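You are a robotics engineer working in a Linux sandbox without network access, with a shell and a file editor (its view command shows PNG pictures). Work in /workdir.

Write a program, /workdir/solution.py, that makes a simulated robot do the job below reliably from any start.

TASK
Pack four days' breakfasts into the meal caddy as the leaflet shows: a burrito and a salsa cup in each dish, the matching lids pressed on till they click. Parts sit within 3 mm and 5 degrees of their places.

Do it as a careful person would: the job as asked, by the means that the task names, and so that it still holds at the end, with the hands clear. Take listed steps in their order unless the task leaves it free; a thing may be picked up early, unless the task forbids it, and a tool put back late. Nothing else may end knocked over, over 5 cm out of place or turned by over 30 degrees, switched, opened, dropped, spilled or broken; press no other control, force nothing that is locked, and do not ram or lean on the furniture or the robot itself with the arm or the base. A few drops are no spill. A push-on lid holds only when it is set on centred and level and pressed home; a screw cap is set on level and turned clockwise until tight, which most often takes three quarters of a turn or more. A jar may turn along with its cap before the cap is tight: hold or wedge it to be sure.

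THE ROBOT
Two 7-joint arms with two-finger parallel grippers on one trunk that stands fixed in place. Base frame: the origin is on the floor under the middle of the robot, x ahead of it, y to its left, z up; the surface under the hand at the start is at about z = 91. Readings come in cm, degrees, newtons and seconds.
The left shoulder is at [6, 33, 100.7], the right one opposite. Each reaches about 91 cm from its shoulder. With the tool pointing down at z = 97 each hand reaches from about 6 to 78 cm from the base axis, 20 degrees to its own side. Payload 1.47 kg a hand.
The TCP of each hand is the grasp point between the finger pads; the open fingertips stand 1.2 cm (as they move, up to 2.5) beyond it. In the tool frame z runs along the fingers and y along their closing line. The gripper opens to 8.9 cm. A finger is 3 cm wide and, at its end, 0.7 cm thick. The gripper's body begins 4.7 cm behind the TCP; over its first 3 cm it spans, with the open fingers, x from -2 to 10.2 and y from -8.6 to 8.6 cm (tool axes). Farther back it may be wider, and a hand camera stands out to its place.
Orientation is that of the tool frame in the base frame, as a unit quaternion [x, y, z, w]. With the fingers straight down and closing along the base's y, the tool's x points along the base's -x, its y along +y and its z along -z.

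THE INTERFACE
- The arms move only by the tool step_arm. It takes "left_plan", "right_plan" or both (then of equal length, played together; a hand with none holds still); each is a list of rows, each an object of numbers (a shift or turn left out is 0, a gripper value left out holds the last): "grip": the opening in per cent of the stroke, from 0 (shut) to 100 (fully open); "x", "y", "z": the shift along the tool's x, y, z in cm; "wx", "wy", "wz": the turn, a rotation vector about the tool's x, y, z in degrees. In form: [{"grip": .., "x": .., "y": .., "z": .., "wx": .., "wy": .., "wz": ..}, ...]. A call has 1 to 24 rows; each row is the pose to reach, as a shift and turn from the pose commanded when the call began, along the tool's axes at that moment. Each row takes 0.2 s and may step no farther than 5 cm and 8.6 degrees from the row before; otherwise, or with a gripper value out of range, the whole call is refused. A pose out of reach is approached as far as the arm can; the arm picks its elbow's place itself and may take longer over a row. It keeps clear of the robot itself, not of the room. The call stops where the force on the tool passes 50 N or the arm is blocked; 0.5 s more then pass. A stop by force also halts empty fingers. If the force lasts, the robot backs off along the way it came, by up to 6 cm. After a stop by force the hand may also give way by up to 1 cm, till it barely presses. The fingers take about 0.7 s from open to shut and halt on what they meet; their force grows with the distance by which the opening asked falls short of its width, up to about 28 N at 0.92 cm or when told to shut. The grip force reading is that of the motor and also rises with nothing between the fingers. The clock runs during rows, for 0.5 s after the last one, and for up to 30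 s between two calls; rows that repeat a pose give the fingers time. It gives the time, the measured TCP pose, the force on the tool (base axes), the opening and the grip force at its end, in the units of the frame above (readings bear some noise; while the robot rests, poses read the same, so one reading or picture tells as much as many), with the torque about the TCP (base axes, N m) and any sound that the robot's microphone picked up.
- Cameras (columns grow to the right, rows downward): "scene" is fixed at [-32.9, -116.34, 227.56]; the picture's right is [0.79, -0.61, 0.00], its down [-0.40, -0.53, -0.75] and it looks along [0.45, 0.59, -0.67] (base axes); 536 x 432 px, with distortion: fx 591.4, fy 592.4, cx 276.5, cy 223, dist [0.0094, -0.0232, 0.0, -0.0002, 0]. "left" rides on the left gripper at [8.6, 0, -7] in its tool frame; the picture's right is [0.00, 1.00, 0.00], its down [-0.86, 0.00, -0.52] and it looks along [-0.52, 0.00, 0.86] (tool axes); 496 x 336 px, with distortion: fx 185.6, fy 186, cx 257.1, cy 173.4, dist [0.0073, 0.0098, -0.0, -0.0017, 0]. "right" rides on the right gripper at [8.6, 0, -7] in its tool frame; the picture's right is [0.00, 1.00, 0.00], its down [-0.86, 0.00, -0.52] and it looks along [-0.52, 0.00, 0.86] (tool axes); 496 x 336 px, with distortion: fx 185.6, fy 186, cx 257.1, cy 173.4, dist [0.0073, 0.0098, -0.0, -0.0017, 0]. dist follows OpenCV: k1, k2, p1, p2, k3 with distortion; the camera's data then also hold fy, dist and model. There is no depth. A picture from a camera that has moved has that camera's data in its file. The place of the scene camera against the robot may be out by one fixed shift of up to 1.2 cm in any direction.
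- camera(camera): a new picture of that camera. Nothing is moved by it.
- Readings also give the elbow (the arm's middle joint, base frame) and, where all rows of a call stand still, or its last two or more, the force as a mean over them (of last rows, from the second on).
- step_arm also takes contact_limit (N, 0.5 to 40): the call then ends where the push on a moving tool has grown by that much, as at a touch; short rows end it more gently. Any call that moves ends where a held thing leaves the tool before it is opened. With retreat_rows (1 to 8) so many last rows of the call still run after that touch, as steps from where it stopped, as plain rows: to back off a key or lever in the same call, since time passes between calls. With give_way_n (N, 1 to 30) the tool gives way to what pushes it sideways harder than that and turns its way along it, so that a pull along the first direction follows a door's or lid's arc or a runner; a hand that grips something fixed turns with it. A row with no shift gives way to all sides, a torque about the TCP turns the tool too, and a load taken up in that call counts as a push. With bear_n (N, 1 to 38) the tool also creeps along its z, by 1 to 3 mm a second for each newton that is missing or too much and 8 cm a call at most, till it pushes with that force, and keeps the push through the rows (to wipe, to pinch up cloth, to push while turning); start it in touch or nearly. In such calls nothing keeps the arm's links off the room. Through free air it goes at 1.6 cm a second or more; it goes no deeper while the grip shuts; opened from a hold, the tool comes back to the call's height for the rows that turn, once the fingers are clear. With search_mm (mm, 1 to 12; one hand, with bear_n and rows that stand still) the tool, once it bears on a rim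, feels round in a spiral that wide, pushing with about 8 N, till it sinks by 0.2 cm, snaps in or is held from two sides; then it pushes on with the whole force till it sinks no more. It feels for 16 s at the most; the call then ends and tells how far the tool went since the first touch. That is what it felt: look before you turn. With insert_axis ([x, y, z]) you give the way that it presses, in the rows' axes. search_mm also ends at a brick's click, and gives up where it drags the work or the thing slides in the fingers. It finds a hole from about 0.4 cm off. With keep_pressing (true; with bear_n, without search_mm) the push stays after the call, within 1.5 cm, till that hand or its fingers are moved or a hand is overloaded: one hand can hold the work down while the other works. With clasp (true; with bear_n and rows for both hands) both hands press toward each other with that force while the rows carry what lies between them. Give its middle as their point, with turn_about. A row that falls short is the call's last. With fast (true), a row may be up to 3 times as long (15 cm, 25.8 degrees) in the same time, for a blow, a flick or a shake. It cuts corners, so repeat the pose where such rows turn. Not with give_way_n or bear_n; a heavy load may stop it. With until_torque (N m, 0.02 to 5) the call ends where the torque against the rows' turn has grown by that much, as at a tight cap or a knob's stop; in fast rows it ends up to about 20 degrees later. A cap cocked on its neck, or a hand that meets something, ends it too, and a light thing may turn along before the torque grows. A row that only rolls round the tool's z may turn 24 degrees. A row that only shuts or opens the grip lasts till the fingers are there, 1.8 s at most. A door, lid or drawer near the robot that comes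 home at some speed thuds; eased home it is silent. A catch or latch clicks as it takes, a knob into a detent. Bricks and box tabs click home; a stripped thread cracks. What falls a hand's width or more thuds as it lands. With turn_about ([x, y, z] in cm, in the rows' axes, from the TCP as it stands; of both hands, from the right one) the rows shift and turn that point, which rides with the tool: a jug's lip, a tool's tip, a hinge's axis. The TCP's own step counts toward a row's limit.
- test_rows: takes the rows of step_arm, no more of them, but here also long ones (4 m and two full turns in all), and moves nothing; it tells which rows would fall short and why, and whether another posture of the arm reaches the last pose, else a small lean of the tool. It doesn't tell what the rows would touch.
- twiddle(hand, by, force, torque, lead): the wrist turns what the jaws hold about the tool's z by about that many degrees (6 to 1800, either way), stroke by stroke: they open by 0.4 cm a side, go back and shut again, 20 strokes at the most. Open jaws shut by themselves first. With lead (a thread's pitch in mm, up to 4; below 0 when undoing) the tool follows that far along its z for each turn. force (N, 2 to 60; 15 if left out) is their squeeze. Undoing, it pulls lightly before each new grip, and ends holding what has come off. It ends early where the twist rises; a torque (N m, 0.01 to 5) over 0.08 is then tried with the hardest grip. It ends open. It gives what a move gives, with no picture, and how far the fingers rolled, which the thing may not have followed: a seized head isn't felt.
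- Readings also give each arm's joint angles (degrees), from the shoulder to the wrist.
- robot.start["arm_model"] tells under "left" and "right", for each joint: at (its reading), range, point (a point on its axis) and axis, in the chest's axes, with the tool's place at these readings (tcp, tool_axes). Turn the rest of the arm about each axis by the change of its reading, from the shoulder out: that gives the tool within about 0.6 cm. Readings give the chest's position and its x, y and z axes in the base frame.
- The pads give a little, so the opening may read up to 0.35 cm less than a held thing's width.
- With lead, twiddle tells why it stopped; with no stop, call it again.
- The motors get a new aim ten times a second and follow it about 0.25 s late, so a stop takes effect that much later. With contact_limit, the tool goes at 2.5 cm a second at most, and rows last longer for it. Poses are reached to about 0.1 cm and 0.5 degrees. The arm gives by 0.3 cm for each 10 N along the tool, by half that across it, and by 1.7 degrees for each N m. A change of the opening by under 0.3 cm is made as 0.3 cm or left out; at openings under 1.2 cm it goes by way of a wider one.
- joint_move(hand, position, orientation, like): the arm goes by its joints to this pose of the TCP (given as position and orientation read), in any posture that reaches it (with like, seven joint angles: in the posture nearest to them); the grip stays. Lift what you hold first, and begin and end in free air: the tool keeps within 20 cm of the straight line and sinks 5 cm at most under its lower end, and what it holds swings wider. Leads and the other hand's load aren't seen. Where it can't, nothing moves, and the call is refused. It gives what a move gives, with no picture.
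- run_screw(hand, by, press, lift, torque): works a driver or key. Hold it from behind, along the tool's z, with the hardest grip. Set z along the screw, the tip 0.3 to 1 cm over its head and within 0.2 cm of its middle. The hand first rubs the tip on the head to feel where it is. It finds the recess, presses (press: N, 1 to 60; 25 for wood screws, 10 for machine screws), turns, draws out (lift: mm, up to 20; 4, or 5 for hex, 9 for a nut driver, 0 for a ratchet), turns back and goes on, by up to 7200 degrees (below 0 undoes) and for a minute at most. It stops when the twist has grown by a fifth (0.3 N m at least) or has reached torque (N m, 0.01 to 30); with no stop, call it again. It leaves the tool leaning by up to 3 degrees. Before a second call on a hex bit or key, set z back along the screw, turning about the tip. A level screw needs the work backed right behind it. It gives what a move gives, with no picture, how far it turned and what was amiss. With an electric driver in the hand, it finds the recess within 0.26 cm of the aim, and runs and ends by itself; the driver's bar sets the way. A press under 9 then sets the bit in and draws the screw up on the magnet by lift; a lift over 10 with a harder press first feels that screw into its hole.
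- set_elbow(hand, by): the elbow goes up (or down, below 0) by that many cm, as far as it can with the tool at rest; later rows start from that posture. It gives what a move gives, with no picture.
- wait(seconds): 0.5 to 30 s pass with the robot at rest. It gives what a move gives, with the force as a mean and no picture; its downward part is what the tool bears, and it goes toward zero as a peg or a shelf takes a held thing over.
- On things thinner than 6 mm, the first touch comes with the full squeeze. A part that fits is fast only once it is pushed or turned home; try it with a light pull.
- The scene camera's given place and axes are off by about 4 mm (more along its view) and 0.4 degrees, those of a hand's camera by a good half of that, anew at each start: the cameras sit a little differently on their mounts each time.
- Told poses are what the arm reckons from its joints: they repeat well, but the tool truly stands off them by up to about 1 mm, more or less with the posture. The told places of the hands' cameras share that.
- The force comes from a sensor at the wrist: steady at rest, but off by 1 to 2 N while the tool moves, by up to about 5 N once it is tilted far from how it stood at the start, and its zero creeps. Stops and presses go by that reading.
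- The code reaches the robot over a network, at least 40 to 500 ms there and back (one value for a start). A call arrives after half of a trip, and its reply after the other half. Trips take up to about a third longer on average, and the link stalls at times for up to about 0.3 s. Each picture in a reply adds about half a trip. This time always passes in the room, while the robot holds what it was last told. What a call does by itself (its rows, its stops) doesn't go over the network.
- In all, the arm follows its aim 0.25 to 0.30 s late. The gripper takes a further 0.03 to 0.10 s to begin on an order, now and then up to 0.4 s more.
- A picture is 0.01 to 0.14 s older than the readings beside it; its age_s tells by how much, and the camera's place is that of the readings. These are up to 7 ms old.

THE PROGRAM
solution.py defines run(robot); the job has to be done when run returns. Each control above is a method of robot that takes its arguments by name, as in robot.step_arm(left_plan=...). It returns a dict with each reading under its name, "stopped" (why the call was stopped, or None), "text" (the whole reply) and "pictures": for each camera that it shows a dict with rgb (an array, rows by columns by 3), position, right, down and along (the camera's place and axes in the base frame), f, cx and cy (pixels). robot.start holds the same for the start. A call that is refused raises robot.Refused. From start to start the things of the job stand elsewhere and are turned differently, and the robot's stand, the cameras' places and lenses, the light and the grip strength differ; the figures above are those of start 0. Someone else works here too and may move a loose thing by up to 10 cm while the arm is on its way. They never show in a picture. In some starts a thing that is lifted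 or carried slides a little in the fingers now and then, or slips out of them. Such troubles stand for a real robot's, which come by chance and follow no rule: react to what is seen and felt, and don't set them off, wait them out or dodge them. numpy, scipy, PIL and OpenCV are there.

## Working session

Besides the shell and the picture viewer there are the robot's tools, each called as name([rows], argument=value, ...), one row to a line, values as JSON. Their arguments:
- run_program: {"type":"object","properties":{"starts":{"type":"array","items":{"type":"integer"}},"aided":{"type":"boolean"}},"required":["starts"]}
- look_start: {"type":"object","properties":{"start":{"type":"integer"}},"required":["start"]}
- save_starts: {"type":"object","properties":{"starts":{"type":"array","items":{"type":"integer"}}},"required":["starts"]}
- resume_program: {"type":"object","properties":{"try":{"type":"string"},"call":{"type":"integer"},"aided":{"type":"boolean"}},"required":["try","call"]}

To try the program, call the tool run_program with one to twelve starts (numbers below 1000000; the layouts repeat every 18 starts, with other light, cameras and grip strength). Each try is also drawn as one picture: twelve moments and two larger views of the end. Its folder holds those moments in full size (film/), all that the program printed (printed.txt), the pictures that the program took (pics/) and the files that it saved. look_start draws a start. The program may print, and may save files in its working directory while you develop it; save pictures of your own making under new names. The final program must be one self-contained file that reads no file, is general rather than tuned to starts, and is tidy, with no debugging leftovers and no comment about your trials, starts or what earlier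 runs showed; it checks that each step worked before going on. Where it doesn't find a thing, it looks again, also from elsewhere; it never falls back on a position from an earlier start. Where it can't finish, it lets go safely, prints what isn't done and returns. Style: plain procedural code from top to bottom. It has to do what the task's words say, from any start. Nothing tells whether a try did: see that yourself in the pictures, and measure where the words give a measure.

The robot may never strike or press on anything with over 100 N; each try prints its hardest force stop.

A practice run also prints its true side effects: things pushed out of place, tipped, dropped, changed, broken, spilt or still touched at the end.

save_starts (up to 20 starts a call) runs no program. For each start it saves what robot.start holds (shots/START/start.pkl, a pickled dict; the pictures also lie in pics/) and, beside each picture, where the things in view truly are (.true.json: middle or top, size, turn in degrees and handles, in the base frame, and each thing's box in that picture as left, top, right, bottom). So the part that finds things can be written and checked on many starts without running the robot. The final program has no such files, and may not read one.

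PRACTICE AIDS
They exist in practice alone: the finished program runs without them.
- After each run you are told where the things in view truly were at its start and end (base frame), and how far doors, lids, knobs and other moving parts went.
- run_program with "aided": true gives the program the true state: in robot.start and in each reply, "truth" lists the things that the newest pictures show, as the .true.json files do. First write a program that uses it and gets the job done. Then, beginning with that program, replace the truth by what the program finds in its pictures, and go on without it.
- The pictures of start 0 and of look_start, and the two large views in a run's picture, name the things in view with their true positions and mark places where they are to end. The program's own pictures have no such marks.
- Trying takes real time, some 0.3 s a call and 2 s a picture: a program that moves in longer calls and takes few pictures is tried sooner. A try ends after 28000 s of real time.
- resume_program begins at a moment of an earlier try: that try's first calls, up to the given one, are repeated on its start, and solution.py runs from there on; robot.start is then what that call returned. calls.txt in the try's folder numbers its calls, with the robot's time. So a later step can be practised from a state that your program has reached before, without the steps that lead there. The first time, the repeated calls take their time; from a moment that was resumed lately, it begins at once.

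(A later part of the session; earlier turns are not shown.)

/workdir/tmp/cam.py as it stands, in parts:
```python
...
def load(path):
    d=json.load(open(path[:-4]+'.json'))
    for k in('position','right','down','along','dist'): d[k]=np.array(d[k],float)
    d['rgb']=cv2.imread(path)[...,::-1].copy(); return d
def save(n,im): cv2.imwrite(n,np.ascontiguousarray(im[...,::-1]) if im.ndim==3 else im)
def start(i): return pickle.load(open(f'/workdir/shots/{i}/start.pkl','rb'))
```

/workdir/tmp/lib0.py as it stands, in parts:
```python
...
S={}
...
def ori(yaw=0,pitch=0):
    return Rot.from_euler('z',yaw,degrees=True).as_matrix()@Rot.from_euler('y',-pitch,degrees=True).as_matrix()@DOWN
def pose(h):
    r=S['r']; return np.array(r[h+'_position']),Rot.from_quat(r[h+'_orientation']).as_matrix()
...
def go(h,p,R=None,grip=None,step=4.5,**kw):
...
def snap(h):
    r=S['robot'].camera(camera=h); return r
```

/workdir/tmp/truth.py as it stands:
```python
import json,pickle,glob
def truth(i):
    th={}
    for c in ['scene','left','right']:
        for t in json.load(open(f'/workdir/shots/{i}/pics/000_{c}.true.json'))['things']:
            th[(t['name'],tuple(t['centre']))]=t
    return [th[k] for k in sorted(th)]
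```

View /workdir/tmp/a.png

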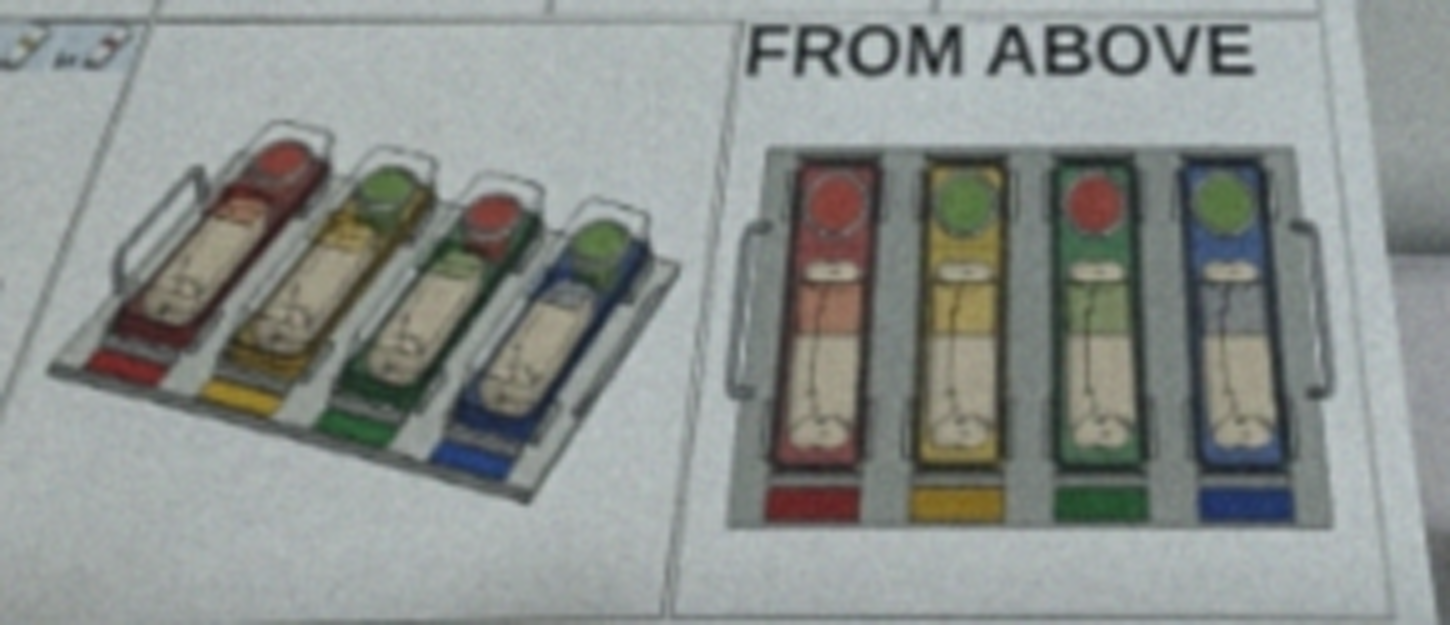

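View /workdir/tmp/b.png

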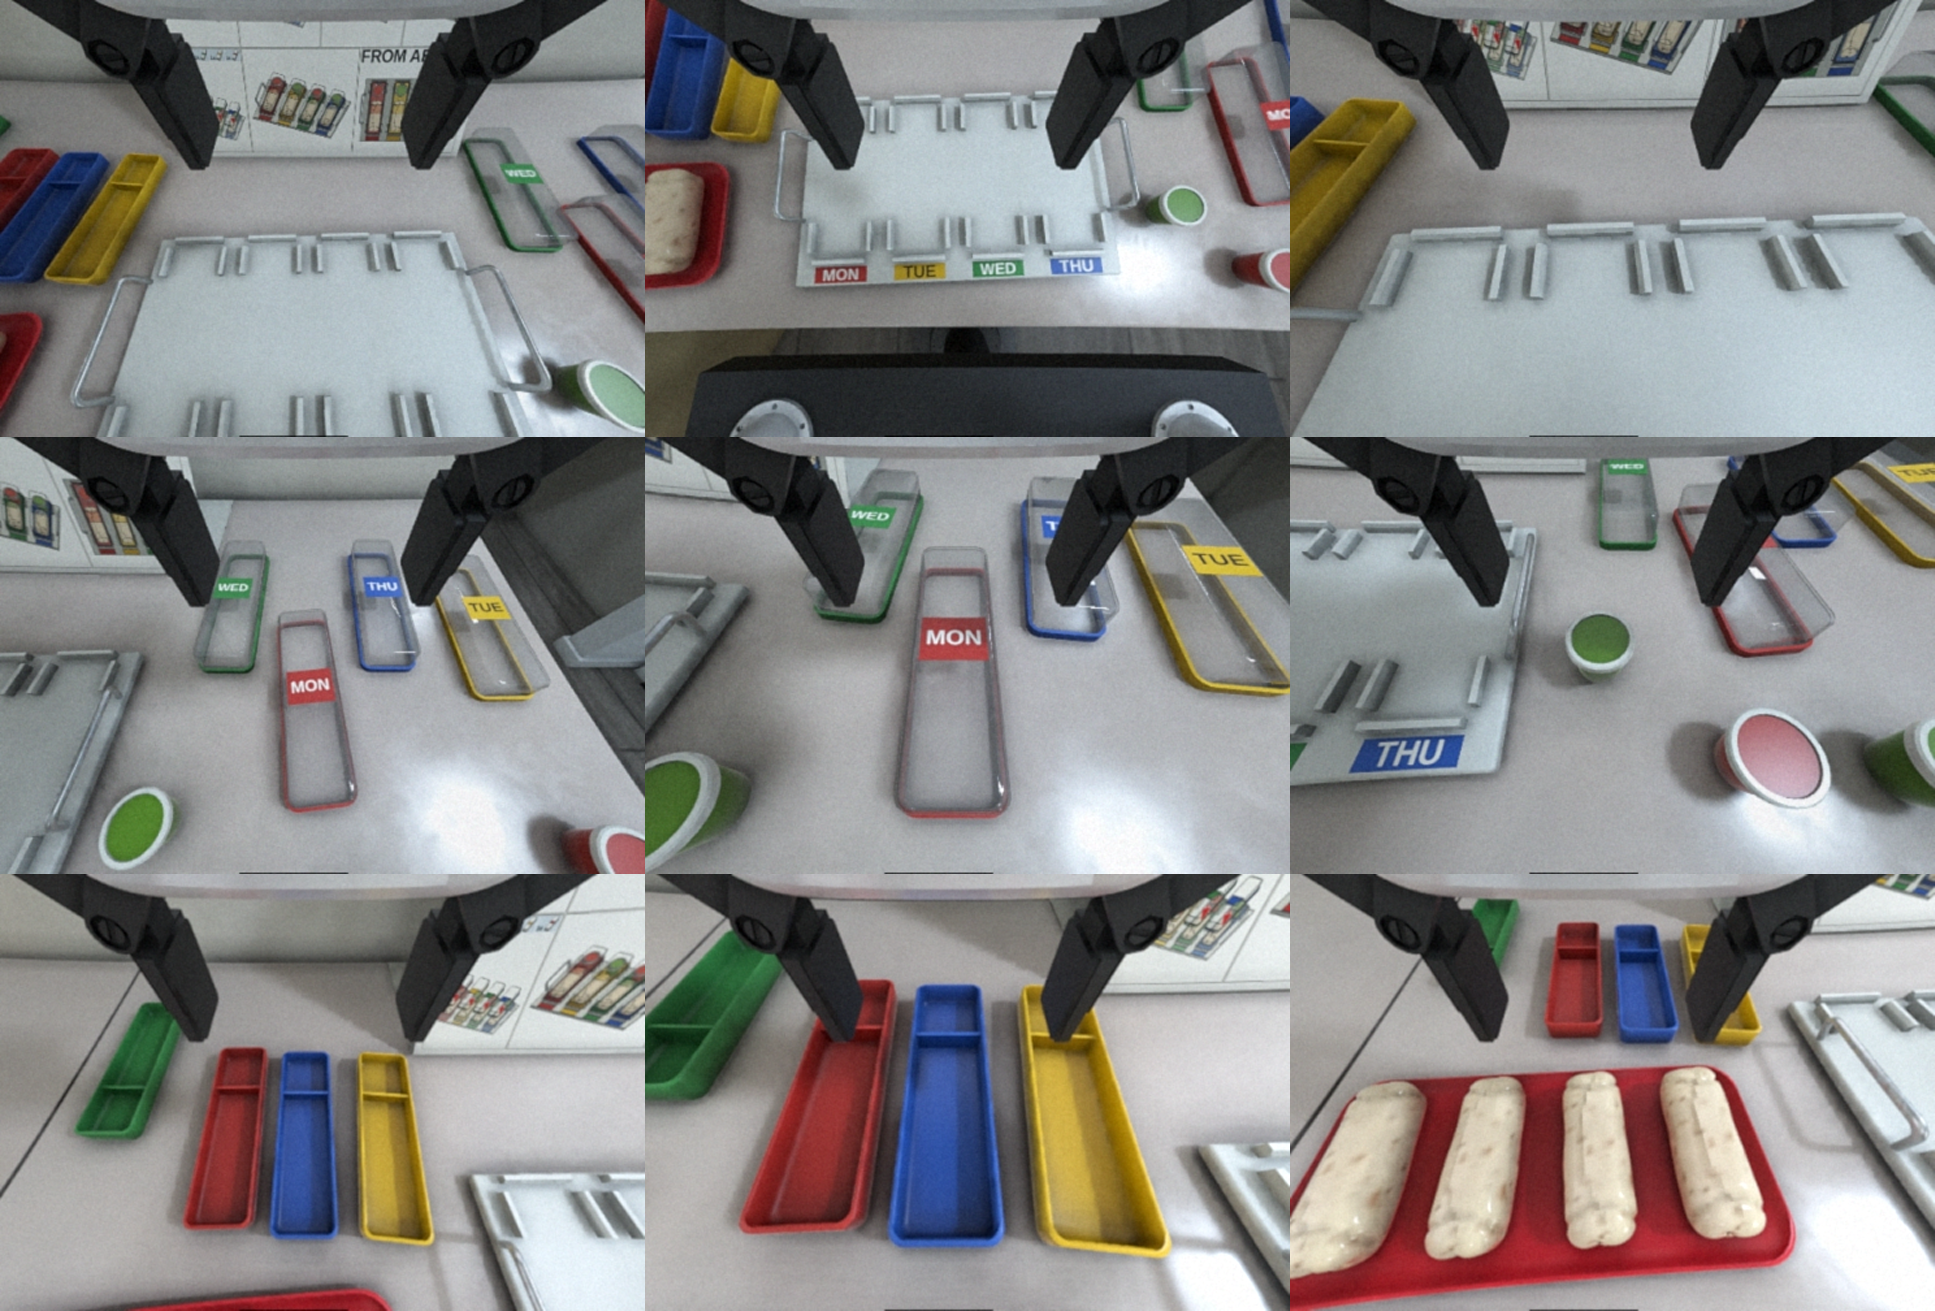

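```bash
cd /workdir && python3 -c "
import sys; sys.path.insert(0,'tmp')
from cam import *
from scipy.spatial.transform import Rotation as Rot
np.set_printoptions(suppress=True,precision=3,linewidth=200)
tiles=[]
for i in range(18):
    s=start(i)
    for h in ('left','right'):
        p=s['pictures'][h]; R=Rot.from_quat(s[h+'_orientation']).as_matrix()
        if h=='left' or i<3: print(i,h,R.T@(p['position']-s[h+'_position']),R.T@p['along'],R.T@p['right'],p['f'],p['fy'],p['cx'],p['cy'],p['dist'],p['rgb'].shape)
    tiles.append(s['pictures']['right']['rgb'][::-1,::-1])
save('tmp/a.png',np.vstack([np.hstack(tiles[r*4:r*4+4]) for r in range(4)]))
"
```

```text
0 left [ 8.54  -0.023 -7.   ] [-0.517  0.     0.856] [0. 1. 0.] 185.6 186.0 257.1 173.4 [ 0.007  0.01  -0.    -0.002  0.   ] (336, 496, 3)
0 right [ 8.59  -0.077 -6.94 ] [-0.517  0.     0.856] [0.001 1.    0.001] 185.6 186.0 257.1 173.4 [ 0.007  0.01  -0.    -0.002  0.   ] (336, 496, 3)
1 left [ 8.566 -0.02  -6.997] [-0.519 -0.001  0.855] [-0.002  1.    -0.   ] 185.6 186.0 257.1 173.4 [ 0.007  0.01  -0.    -0.002  0.   ] (336, 496, 3)
1 right [ 8.64  0.03 -6.9 ] [-0.518 -0.001  0.855] [-0.002  1.     0.   ] 185.6 186.0 257.1 173.4 [ 0.007  0.01  -0.    -0.002  0.   ] (336, 496, 3)
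2 left [ 8.59   0.024 -7.01 ] [-0.517 -0.002  0.856] [0.    1.    0.003] 185.6 186.0 257.1 173.4 [ 0.007  0.01  -0.    -0.002  0.   ] (336, 496, 3)
2 right [ 8.59  0.05 -6.96] [-0.517 -0.002  0.856] [0.    1.    0.002] 185.6 186.0 257.1 173.4 [ 0.007  0.01  -0.    -0.002  0.   ] (336, 496, 3)
3 left [ 8.56 -0.02 -7.01] [-0.517 -0.001  0.856] [-0.001  1.     0.001] 185.6 186.0 257.1 173.4 [ 0.007  0.01  -0.    -0.002  0.   ] (336, 496, 3)
4 left [ 8.57  -0.027 -7.01 ] [-0.516  0.     0.857] [-0.  1. -0.] 185.6 186.0 257.1 173.4 [ 0.007  0.01  -0.    -0.002  0.   ] (336, 496, 3)
5 left [ 8.55  0.02 -7.  ] [-0.517  0.001  0.856] [ 0.001  1.    -0.001] 185.6 186.0 257.1 173.4 [ 0.007  0.01  -0.    -0.002  0.   ] (336, 496, 3)
6 left [ 8.58 -0.04 -7.  ] [-0.517 -0.002  0.856] [-0.002  1.     0.001] 185.6 186.0 257.1 173.4 [ 0.007  0.01  -0.    -0.002  0.   ] (336, 496, 3)
7 left [ 8.536  0.    -7.017] [-0.517 -0.002  0.856] [-0.001  1.     0.002] 185.6 186.0 257.1 173.4 [ 0.007  0.01  -0.    -0.002  0.   ] (336, 496, 3)
8 left [ 8.546  0.014 -6.997] [-0.517  0.     0.856] [-0.001  1.    -0.001] 185.6 186.0 257.1 173.4 [ 0.007  0.01  -0.    -0.002  0.   ] (336, 496, 3)
9 left [ 8.506  0.016 -6.997] [-0.518  0.     0.856] [-0.002  1.    -0.001] 185.6 186.0 257.1 173.4 [ 0.007  0.01  -0.    -0.002  0.   ] (336, 496, 3)
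10 left [ 8.57  0.   -6.99] [-0.516 -0.     0.857] [-0.001  1.    -0.001] 185.6 186.0 257.1 173.4 [ 0.007  0.01  -0.    -0.002  0.   ] (336, 496, 3)
11 left [ 8.566  0.03  -7.027] [-0.515 -0.001  0.857] [0.001 1.    0.001] 185.6 186.0 257.1 173.4 [ 0.007  0.01  -0.    -0.002  0.   ] (336, 496, 3)
12 left [ 8.554 -0.006 -6.983] [-0.519 -0.002  0.855] [-0.001  1.     0.002] 185.6 186.0 257.1 173.4 [ 0.007  0.01  -0.    -0.002  0.   ] (336, 496, 3)
13 left [ 8.62   0.007 -7.04 ] [-0.516  0.     0.857] [-0.001  1.    -0.001] 185.6 186.0 257.1 173.4 [ 0.007  0.01  -0.    -0.002  0.   ] (336, 496, 3)
14 left [ 8.52  0.04 -6.97] [-0.516 -0.     0.857] [0.001 1.    0.001] 185.6 186.0 257.1 173.4 [ 0.007  0.01  -0.    -0.002  0.   ] (336, 496, 3)
15 left [ 8.56   0.017 -7.   ] [-0.518 -0.001  0.855] [-0.001  1.     0.   ] 185.6 186.0 257.1 173.4 [ 0.007  0.01  -0.    -0.002  0.   ] (336, 496, 3)
16 left [ 8.55  0.   -7.02] [-0.517  0.001  0.856] [ 0.001  1.    -0.001] 185.6 186.0 257.1 173.4 [ 0.007  0.01  -0.    -0.002  0.   ] (336, 496, 3)
17 left [ 8.56 -0.04 -7.  ] [-0.516  0.     0.857] [-0.002  1.    -0.001] 185.6 186.0 257.1 173.4 [ 0.007  0.01  -0.    -0.002  0.   ] (336, 496, 3)
```

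View /workdir/tmp/a.png

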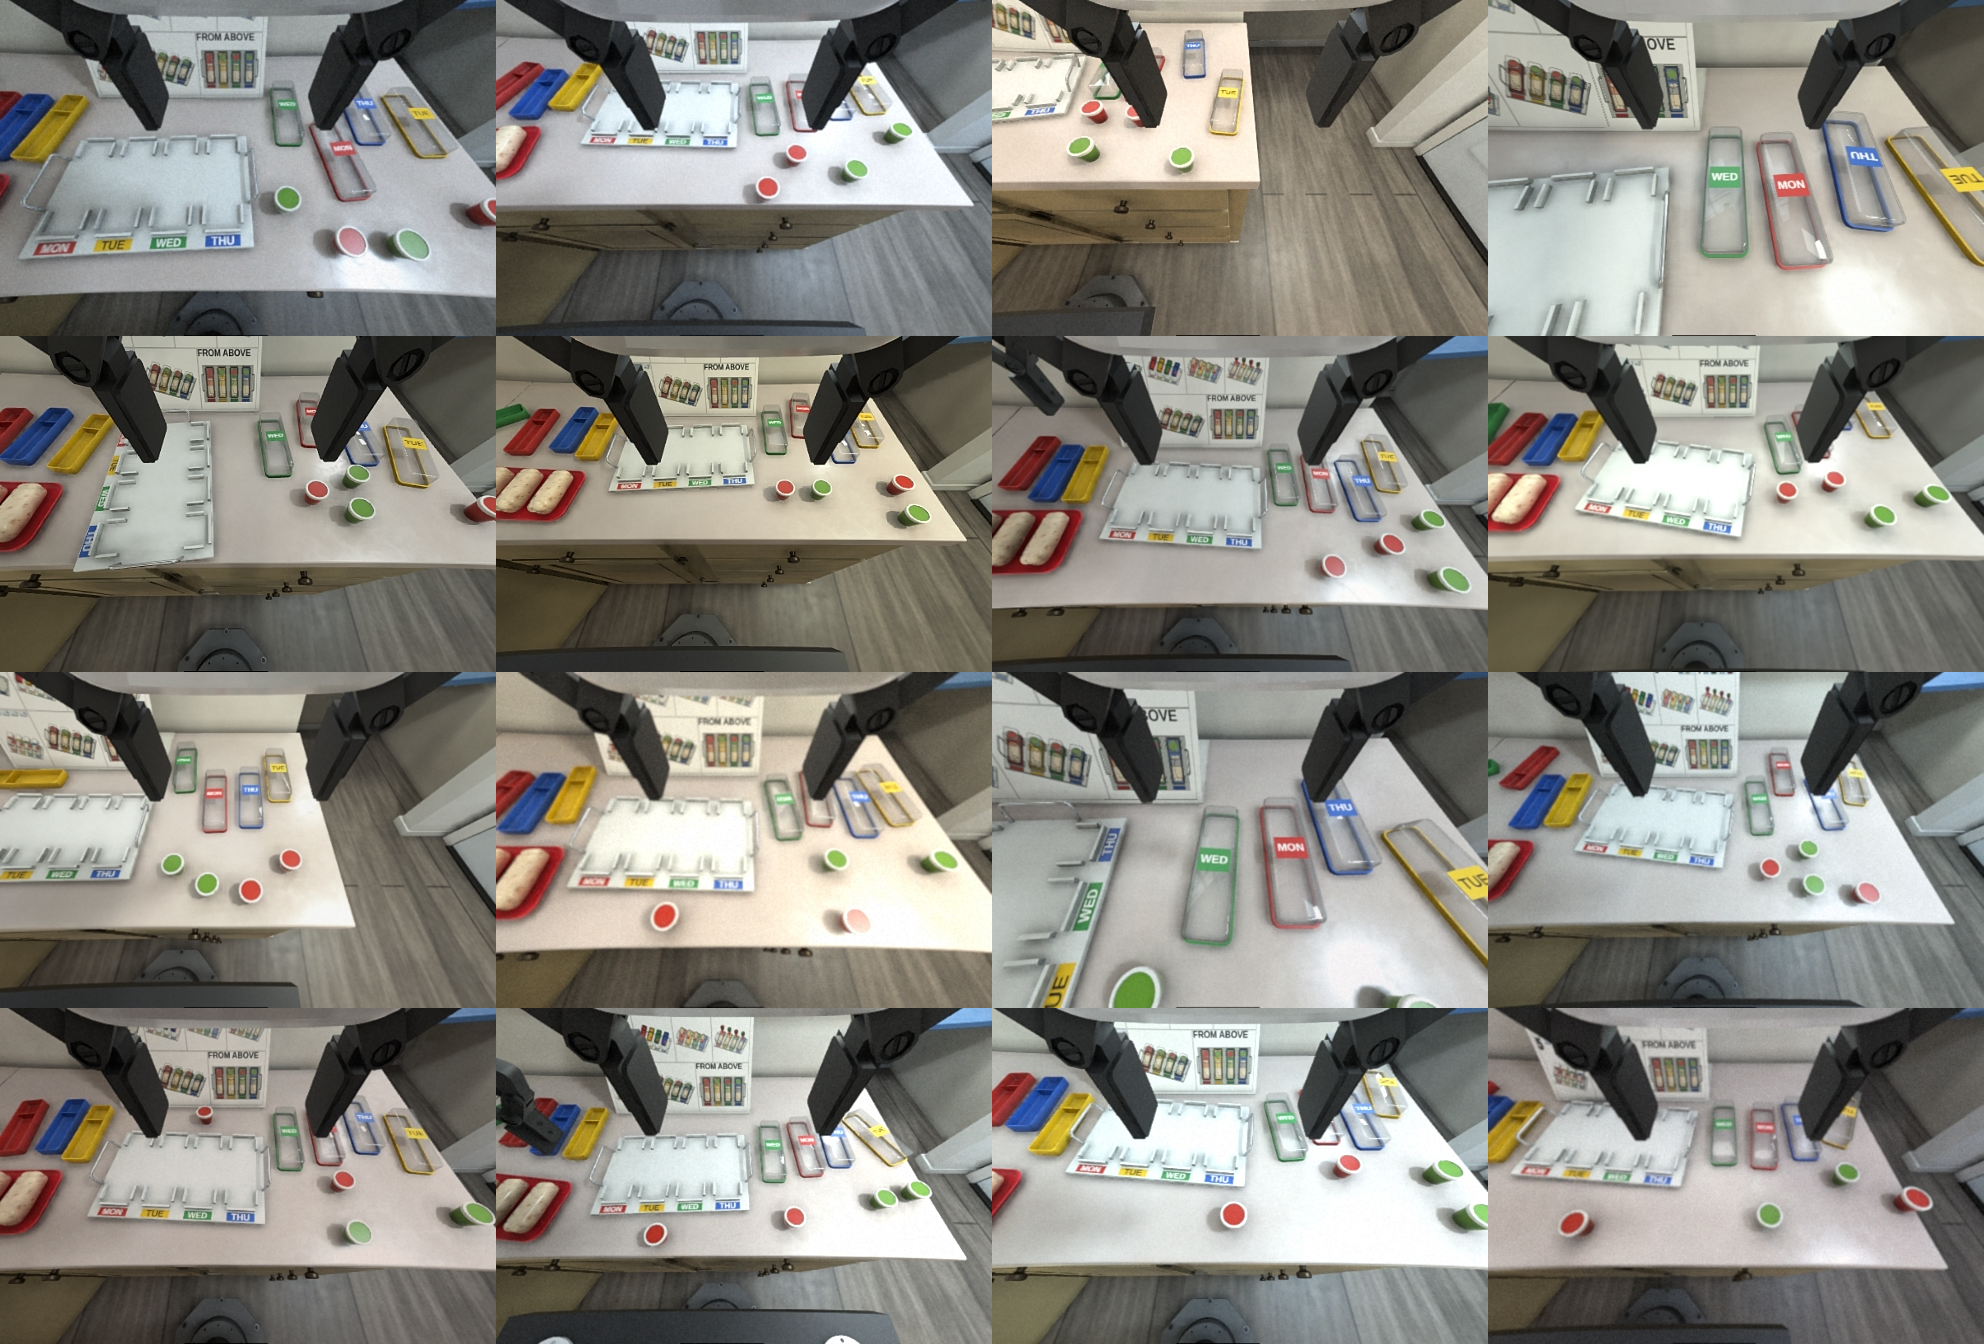

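```bash
cd /workdir && python3 -c "
import sys; sys.path.insert(0,'tmp')
from truth import *
for t in truth(5): print(t['name'],t['centre'],t['yaw'])
"
cat tmp/lib0.py - > solution.py <<'E'
def run(robot):
    S['robot']=robot; S['r']=robot.start
    log=[]
    def shot(h,tag):
        r=snap(h); log.append((tag,h,r['pictures'][h],{k:v for k,v in S['r'].items() if k not in('pictures','truth')}))
    u=np.array([.7071,.7071,0])
    L=np.array([52,8,116.])
    go('left',L,ori(135),grip=62)
    go('right',L-u*14+[0,0,5],ori(45,59)); shot('right','side')
    go('right',L-u*14+[0,0,-3],ori(45,59)); 
    go('right',L-u*9+[0,0,-2],ori(45,59)); shot('right','side_near')
    go('right',L-u*14+[0,0,-3],ori(45,59)); 
    go('left',L,ori(225),grip=62)
    go('right',L-u*10+[0,0,2],ori(45,59)); shot('right','back62')
    go('left',L,ori(225),grip=100); go('left',L,ori(225),grip=100); shot('right','back100')
    go('left',L,ori(225),grip=0); go('left',L,ori(225),grip=0); shot('right','back0')
    go('right',[35,-30,120],ori(0,0))
    for g,pitch in ((100,0),(62,0),(47,0),(0,0),(47,-15),(47,-30),(47,-45)):
        go('left',[43.5,5,95],ori(0,pitch),grip=g); go('left',[43.5,5,94.6],ori(0,pitch),grip=g)
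        r=go('left',[43.5,5,91.5],ori(0,pitch),step=.13,contact_limit=2)
        print('touch',g,pitch,r['left_position'],r['left_wrist_force'],r['left_torque'],r['text'].split('time_s')[0])
        r=robot.wait(seconds=.5); print('   rest',r['left_position'],r['left_wrist_force'],r['left_torque'])
        go('left',[43.5,5,96],ori(0,pitch))
    go('left',[43.5,5,105],ori(0,0),grip=100)
    for p,o in (([56,5,97],(3,-30)),([72,5,97],(3,-30)),([66,0,95],(3,0)),([55,4,95.5],(3,0)),([58,0,110],(3,-30)),([52,8,98],(93,0)),([50,0,108],(180,0)),
                ([66,33,108],(0,-30)),([62,24,98],(0,-30)),([75,24,98],(0,-30)),([56,24,98],(0,10)),([68,20,99],(90,0)),([51,26,100],(0,-30)),([48,20,99],(90,10)),([40,26,98],(0,15))):
        go('left',np.array(pose('left')[0])*[1,1,0]+[0,0,103]); go('left',[p[0],p[1],max(p[2],103)],ori(*o)); go('left',p,ori(*o)); shot('left',str(p)+str(o))
    go('left',[36,45,120],ori())
    for p,o in (([68,-33,108],(0,-30)),([65,-28.5,99],(0,-30)),([58,-28.5,98],(0,10)),([53,-28.5,99],(0,-30)),([45,-28.5,97.5],(0,15)),([68,-23,99],(-90,10)),([58,-15,110],(3,-30)),([50,-15,108],(-180,0))):
        go('right',np.array(pose('right')[0])*[1,1,0]+[0,0,103]); go('right',[p[0],p[1],max(p[2],103)],ori(*o)); go('right',p,ori(*o)); shot('right',str(p)+str(o))
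        if o[0]==3: go('right',[55,-15,110],ori(-90,0))
    pickle.dump(log,open('log.pkl','wb'))
E
```

```text
blue burrito dish [70.9, 26.3, 92.1] -92.0
chilled burrito [47.9, 21.2, 93.2] -4.0
chilled burrito [48.3, 28.4, 93.2] -2.0
chilled burrito [48.7, 35.7, 93.2] -5.0
chilled burrito [49.1, 43.0, 93.2] -1.0
green burrito dish [73.1, 52.2, 92.1] 43.0
green dome lid [70.8, -32.9, 92.7] -90.0
green salsa cup [41.6, -59.1, 92.7] -3.0
green salsa cup [48.2, -41.2, 92.7] -145.0
meal caddy [60.8, -7.8, 93.2] -87.0
red burrito dish [69.7, 37.6, 92.1] -88.0
red dome lid [77.3, -42.1, 92.7] -96.0
red salsa cup [48.1, -32.8, 92.7] -72.0
red salsa cup [49.5, -59.9, 92.7] -158.0
yellow burrito dish [68.0, 18.5, 92.1] -90.0
yellow dome lid [73.2, -59.6, 92.7] -92.0
```

run_program(starts=[5], aided=true)

```text
start 5: the program ran to its end; ended at 158 s after 147 calls; force stops 0; side effects: none; picture: runs/004_start5/film.png
truly, at the start (base frame, cm): meal caddy middle [60.8, -7.8, 93.2], turned -87.0 degrees; red burrito dish middle [69.7, 37.6, 92.1], turned -88.0 degrees; yellow burrito dish middle [68.0, 18.5, 92.1], turned -90.0 degrees; green burrito dish middle [73.1, 52.2, 92.1], turned 43.0 degrees; blue burrito dish middle [70.9, 26.3, 92.1], turned -92.0 degrees; chilled burrito middle [49.1, 43.0, 93.2], turned -1.0 degrees; chilled burrito middle [48.7, 35.7, 93.2], turned -5.0 degrees; chilled burrito middle [48.3, 28.4, 93.2], turned -2.0 degrees; chilled burrito middle [47.9, 21.2, 93.2], turned -4.0 degrees; red salsa cup middle [48.1, -32.8, 92.7], turned -72.0 degrees; green salsa cup middle [48.2, -41.2, 92.7], turned -145.0 degrees; red salsa cup middle [49.5, -59.9, 92.7], turned -158.0 degrees; green salsa cup middle [41.6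, -59.1, 92.7], turned -3.0 degrees; red dome lid middle [77.3, -42.1, 92.7], turned -96.0 degrees; yellow dome lid middle [73.2, -59.6, 92.7], turned -92.0 degrees; green dome lid middle [70.8, -32.9, 92.7], turned -90.0 degrees
truly, at the end (base frame, cm): meal caddy middle [60.8, -7.8, 93.2], turned -87.0 degrees; red burrito dish middle [69.7, 37.6, 92.1], turned -88.0 degrees; yellow burrito dish middle [68.0, 18.5, 92.1], turned -90.0 degrees; green burrito dish middle [73.1, 52.2, 92.1], turned 43.0 degrees; blue burrito dish middle [70.9, 26.3, 92.1], turned -92.0 degrees; chilled burrito middle [49.1, 43.0, 93.2], turned -1.0 degrees; chilled burrito middle [48.7, 35.7, 93.2], turned -5.0 degrees; chilled burrito middle [48.3, 28.4, 93.2], turned -2.0 degrees; chilled burrito middle [47.9, 21.2, 93.2], turned -4.0 degrees; red salsa cup middle [48.1, -32.8, 92.7], turned -72.0 degrees; green salsa cup middle [48.2, -41.2, 92.7], turned -145.0 degrees; red salsa cup middle [49.5, -59.9, 92.7], turned -158.0 degrees; green salsa cup middle [41.6, -59.1, 92.7], turned -3.0 degrees; red dome lid middle [77.3, -42.1, 92.7], turned -96.0 degrees; yellow dome lid middle [73.2, -59.6, 92.7], turned -92.0 degrees; green dome lid middle [70.8, -32.9, 92.7], turned -90.0 degrees
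-3.78 -2.75  3.88] [ 0.05 -5.63 -0.25] F [0.0, 0.2, -0.2] gap 8.89 0.2 stop None t 129.8 [] 1.2
right go [ 61.22 -31.25 103.  ] err [-0.08 -0.04  0.03] [0. 0. 0.] F [-0.3, 0.0, -0.3] gap 8.89 0.0 stop None t 130.7 [] 0.7
right go [ 58.  -28.5 103. ] err [0.   0.04 0.03] [0.11 0.02 0.01] F [0.0, -0.1, -0.1] gap 8.89 0.0 stop None t 132.4 [] 1.3
right go [ 58.  -28.5  98. ] err [ 0.03 -0.03  0.  ] [0.23 0.13 0.02] F [0.1, 0.4, -0.2] gap 8.89 0.0 stop None t 133.4 [] 0.7
right go [ 58.03 -28.53 103.  ] err [0.02 0.03 0.01] [0. 0. 0.] F [0.1, 0.4, -0.4] gap 8.89 0.1 stop None t 134.4 [] 1.0
right go [ 53.  -28.5 103. ] err [-0.02  0.03 -0.02] [-0.19  0.02  0.17] F [0.5, 0.3, -0.3] gap 8.89 0.0 stop None t 136.0 [] 1.0
right go [ 53.  -28.5  99. ] err [-0.03 -0.09 -0.07] [-0.19  0.02  0.17] F [0.0, 0.3, -0.5] gap 8.89 0.0 stop None t 136.9 [] 1.2
right go [ 52.97 -28.59 103.  ] err [ 0.01 -0.03  0.03] [ 0.33 -0.11 -0.09] F [0.0, 0.3, -0.1] gap 8.89 0.1 stop None t 137.8 [] 0.7
right go [ 45.  -28.5 103. ] err [0.   0.13 0.06] [-0.11 -0.06 -0.01] F [0.0, 0.4, -0.3] gap 8.89 0.0 stop None t 139.6 [] 1.5
right go [ 45.  -28.5  97.5] err [-0.01 -0.12 -0.06] [-0.1   0.07 -0.13] F [0.1, 0.6, -0.2] gap 8.89 0.1 stop None t 140.6 [] 0.9
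right go [ 44.99 -28.62 103.  ] err [-0.07  0.02  0.04] [ 0.1  -0.13  0.13] F [0.1, 0.1, -0.4] gap 8.89 0.1 stop None t 141.7 [] 0.8
right go [ 68 -23 103] err [ 0.13  0.01 -0.15] [0.1  0.17 0.07] F [0.0, 0.5, -0.4] gap 8.89 0.0 stop None t 144.7 [] 2.1
right go [ 68 -23  99] err [-0.03  0.    0.17] [-0.06 -0.02 -0.24] F [-0.1, 0.8, -0.1] gap 8.89 0.1 stop None t 146.2 [] 1.6
right go [ 67.97 -23.   103.  ] err [ 0.03  0.   -0.1 ] [0. 0. 0.] F [0.2, 0.0, -0.7] gap 8.89 0.0 stop None t 147.1 [] 0.6
right go [ 58 -15 110] err [ 4.73 -4.03 -3.67] [-15.44 -16.37 -44.23] F [-0.1, 0.4, 0.1] gap 8.89 0.1 stop None t 149.9 [] 2.0
right go [ 58 -15 110] err [ 4.29 -3.78 -3.41] [-14.27 -15.41 -41.22] F [0.2, 0.8, 0.0] gap 8.89 0.1 stop None t 150.8 [] 0.7
right go [ 55 -15 110] err [ 0.03 -0.06 -0.09] [ 0.16 -0.16 -0.32] F [0.2, 0.6, -0.6] gap 8.89 0.0 stop None t 152.9 [] 1.5
right go [ 55.03 -15.06 103.  ] err [0.   0.03 0.03] [0.08 0.08 0.16] F [0.2, 0.1, -0.3] gap 8.89 0.1 stop None t 153.9 [] 1.4
right go [ 50 -15 108] err [-0.02  0.01 -0.03] [ 0.   -0.34 -0.  ] F [0.3, 0.5, -0.2] gap 8.89 0.1 stop None t 156.9 [] 2.0
right go [ 50 -15 108] err [ 0.08 -0.02  0.07] [-0.11  0.46  0.23] F [-0.1, 0.6, -0.6] gap 8.89 0.1 stop None t 157.7 [] 0.5
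```

```bash
cd /workdir; grep -A2 -E "^touch" runs/004_start5/printed.txt | cut -c1-230 | grep -v '^--' | grep -v '^$'; grep -E "err \[ *-?[0-9]*\.[0-9]* +-?[0-9]*\.[0-9]* +-?[0-9]*\.[0-9]* *\]" runs/004_start5/printed.txt | awk -F'err' '{split($2,a,"]"); gsub(/\[/,"",a[1]); split(a[1],b," "); if (b[1]^2+b[2]^2>0.1) print $0}' | cut -c1-120; python3 -c "
import sys; sys.path.insert(0,'tmp')
from cam import *
log=pickle.load(open('runs/004_start5/log.pkl','rb'))
print([(i,l[0]) for i,l in enumerate(log)])
ims=[cv2.resize(l[2]['rgb'][::-1,::-1][:,90:390],None,fx=2,fy=2,interpolation=cv2.INTER_CUBIC) for l in log[:6]]
ims=[(255*(i/255.)**.7).astype(np.uint8) for i in ims]
save('tmp/a.png',np.vstack([np.hstack(ims[:3]),np.hstack(ims[3:6])]))
"
```

```text
touch 100 0 [43.54, 4.97, 92.26] [-0.1, -0.1, 0.4] [0.03, 0.02, 0.02] 
   rest [43.55, 4.97, 92.26] [0.0, 0.2, 0.0] [-0.02, 0.02, 0.02]
left go [43.5  5.  96. ] err [-0.12  0.02 -0.02] [-0.11 -0.57  0.34] F [0.3, -0.1, 0.1] gap 8.89 0.1 stop None t 33.4 [] 0.7
touch 62 0 [43.48, 4.99, 93.21] [-0.2, 0.0, 0.4] [-0.01, -0.01, 0.0] 
   rest [43.49, 4.99, 93.22] [0.1, -0.1, 0.5] [0.01, 0.04, 0.0]
left go [43.5  5.  96. ] err [0.01 0.06 0.05] [-0.23  0.23 -0.23] F [0.0, -0.1, 0.0] gap 5.47 0.1 stop None t 40.5 [] 0.9
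touch 47 0 [43.57, 4.99, 93.41] [0.2, 0.3, 0.4] [-0.03, 0.03, 0.01] 
   rest [43.57, 4.98, 93.41] [0.1, 0.3, 0.2] [-0.04, 0.02, 0.01]
left go [43.5  5.  96. ] err [-0.07  0.04 -0.02] [ 0.23 -0.23 -0.11] F [-0.1, 0.0, -0.1] gap 4.22 0.0 stop None t 47.2 [] 0.6
touch 0 0 [43.56, 4.98, 93.46] [-0.1, -0.1, 0.5] [0.0, 0.02, 0.01] 
   rest [43.58, 4.99, 93.46] [0.0, 0.0, 0.0] [0.0, 0.0, 0.01]
left go [43.5  5.  96. ] err [-0.02 -0.06  0.  ] [0.   0.   0.23] F [0.1, 0.0, 0.1] gap 0.0 22.6 stop None t 53.9 [] 0.8
touch 47 -15 [43.52, 5.03, 93.76] [0.0, -0.3, 0.4] [0.06, 0.0, 0.0] 
   rest [43.52, 5.03, 93.76] [0.1, 0.0, 0.1] [0.02, 0.0, 0.01]
left go [43.5  5.  96. ] err [-0.02 -0.02  0.02] [-0.13  0.06 -0.1 ] F [-0.1, -0.3, 0.0] gap 4.1 0.1 stop None t 59.8 [] 0.9
touch 47 -30 [43.48, 4.98, 93.85] [-0.2, -0.6, 0.4] [0.09, -0.07, -0.05] 
   rest [43.48, 4.98, 93.85] [-0.4, -0.7, 0.6] [0.1, -0.07, -0.05]
left go [43.5  5.  96. ] err [ 0.   -0.05 -0.06] [ 0.05 -0.09 -0.25] F [0.0, -0.4, 0.4] gap 4.1 0.0 stop None t 65.6 [] 0.8
touch 47 -45 [43.5, 5.06, 93.76] [-0.6, -0.6, 0.4] [0.08, -0.06, -0.05] 
   rest [43.51, 5.06, 93.77] [-0.3, -0.6, 0.3] [0.06, -0.07, -0.05]
left go [43.5  5.  96. ] err [-0.05  0.01 -0.01] [ 0.02 -0.08 -0.26] F [-0.5, -1.0, 0.0] gap 4.1 0.0 stop None t 71.4 [] 0.7
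left go [ 56   5 103] err [-5.25 -0.09 -0.16] [  0.57 -12.27  -1.63] F [-0.2, -0.3, 0.1] gap 8.89 0.0 stop None t 75.4 [
left go [56  5 97] err [-5.2  -0.08  5.63] [  0.69 -11.91  -2.02] F [0.0, -0.3, -0.1] gap 8.89 0.0 stop None t 76.2 [] 1
left go [ 72   5 103] err [-21.22  -0.12  -0.11] [  0.77 -11.93  -2.16] F [-0.5, -0.2, 0.1] gap 8.89 0.0 stop None t 78.
left go [72  5 97] err [-21.12  -0.11   5.88] [  0.77 -11.93  -2.16] F [-0.3, -0.5, 0.3] gap 8.89 0.1 stop None t 78.8 [
left go [ 66   0 103] err [-15.1    4.87  -0.15] [-0.24 18.06 -2.52] F [-0.1, -0.1, 0.2] gap 8.89 0.0 stop None t 80.4 [
left go [66  0 95] err [-14.94   4.76   7.73] [-0.24 18.06 -2.52] F [-0.3, -0.5, 0.3] gap 8.89 0.2 stop None t 81.2 [] 1
left go [ 58   0 110] err [-3.1   3.9  -7.04] [  1.43 -30.08  -0.1 ] F [0.1, 0.4, 0.0] gap 8.89 0.2 stop None t 87.9 [] 
left go [ 58   0 110] err [-3.09  3.9  -7.05] [  1.43 -30.08  -0.1 ] F [0.2, 0.3, -0.1] gap 8.89 0.0 stop None t 88.7 []
left go [ 52   8 103] err [ 2.91 -4.1  -0.04] [  0.    -0.18 -90.14] F [0.3, 0.5, -0.1] gap 8.89 0.1 stop None t 90.3 []
left go [52  8 98] err [ 2.91 -4.1   4.96] [  0.    -0.18 -90.14] F [0.0, 0.2, 0.0] gap 8.89 0.0 stop None t 91.1 [] 0.7
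left go [ 50   0 108] err [ 4.91  3.89 -4.96] [   0.18   -0.18 -177.14] F [0.2, 0.3, 0.1] gap 8.89 0.1 stop None t 92.8 
left go [ 50   0 108] err [ 4.91  3.9  -4.96] [   0.18   -0.18 -177.14] F [0.0, 0.4, 0.1] gap 8.89 0.1 stop None t 93.6 
left go [ 66  33 108] err [ -4.69 -11.8   -2.06] [  0.4  -12.51   0.61] F [0.4, -0.7, 0.0] gap 8.89 0.0 stop None t 96.0
left go [ 66  33 108] err [ -4.65 -11.31  -2.08] [  0.35 -12.62   0.86] F [0.0, 0.0, -0.2] gap 8.89 0.1 stop None t 96.8
left go [ 62  24 103] err [-0.54 -1.64 -0.09] [ 0.45 -8.57  0.35] F [-0.1, 0.2, 0.4] gap 8.89 0.0 stop None t 98.8 [] 0.
left go [62 24 98] err [-0.55 -1.24  4.01] [-0.15 -7.51  0.75] F [0.1, -0.5, -0.2] gap 8.89 0.2 stop None t 99.5 [] 0.7
left go [ 75  24 103] err [-13.7   -1.28  -0.48] [-0.18 -7.63  0.64] F [-0.5, -0.2, -0.2] gap 8.89 0.0 stop None t 101.2
left go [75 24 98] err [-13.62  -1.22   4.42] [-0.18 -7.63  0.64] F [-0.3, -0.3, 0.2] gap 8.89 0.0 stop None t 102.0 [] 
left go [ 68  20 103] err [-8.32  2.75 -0.02] [  5.46  -5.46 -62.42] F [0.2, 0.3, 0.0] gap 8.89 0.0 stop None t 108.3 []
left go [68 20 99] err [-8.32  2.72  4.05] [  5.54  -5.37 -62.56] F [0.3, 0.5, 0.2] gap 8.89 0.1 stop None t 109.1 [] 1.
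left go [ 48  20 103] err [ 1.6   3.25 -0.06] [-17.22  17.12 -47.24] F [0.0, -0.2, 0.2] gap 8.89 0.1 stop None t 115.6 [
left go [48 20 99] err [1.61 3.27 3.94] [-17.31  17.2  -47.23] F [-0.3, -0.3, 0.2] gap 8.89 0.1 stop None t 116.4 [] 1.3
right go [ 68 -33 108] err [-8.1   0.71 -1.15] [-0.11 -7.4   0.03] F [0.1, 0.3, -0.1] gap 8.89 0.1 stop None t 126.1 [] 
right go [ 68 -33 108] err [-8.08  0.7  -1.22] [-0.14 -7.27 -0.08] F [0.0, 0.4, 0.0] gap 8.89 0.0 stop None t 126.9 [] 0
right go [ 65.  -28.5 103. ] err [-3.85 -2.88  0.06] [ 0.05 -5.76 -0.25] F [-0.1, 0.1, 0.0] gap 8.89 0.0 stop None t 129
right go [ 65.  -28.5  99. ] err [-3.78 -2.75  3.88] [ 0.05 -5.63 -0.25] F [0.0, 0.2, -0.2] gap 8.89 0.2 stop None t 129
right go [ 58 -15 110] err [ 4.73 -4.03 -3.67] [-15.44 -16.37 -44.23] F [-0.1, 0.4, 0.1] gap 8.89 0.1 stop None t 149.9 
right go [ 58 -15 110] err [ 4.29 -3.78 -3.41] [-14.27 -15.41 -41.22] F [0.2, 0.8, 0.0] gap 8.89 0.1 stop None t 150.8 [
[(0, 'side'), (1, 'side_near'), (2, 'back62'), (3, 'back100'), (4, 'back0'), (5, '[56, 5, 97](3, -30)'), (6, '[72, 5, 97](3, -30)'), (7, '[66, 0, 95](3, 0)'), (8, '[55, 4, 95.5](3, 0)'), (9, '[58, 0, 110](3, -30)'), (10, '[52, 8, 98](93, 0)'), (11, '[50, 0, 108](180, 0)'), (12, '[66, 33, 108](0, -30)'), (13, '[62, 24, 98](0, -30)'), (14, '[75, 24, 98](0, -30)'), (15, '[56, 24, 98](0, 10)'), (16, '[68, 20, 99](90, 0)'), (17, '[51, 26, 100](0, -30)'), (18, '[48, 20, 99](90, 10)'), (19, '[40, 26, 98](0, 15)'), (20, '[68, -33, 108](0, -30)'), (21, '[65, -28.5, 99](0, -30)'), (22, '[58, -28.5, 98](0, 10)'), (23, '[53, -28.5, 99](0, -30)'), (24, '[45, -28.5, 97.5](0, 15)'), (25, '[68, -23, 99](-90, 10)'), (26, '[58, -15, 110](3, -30)'), (27, '[50, -15, 108](-180, 0)')]
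```

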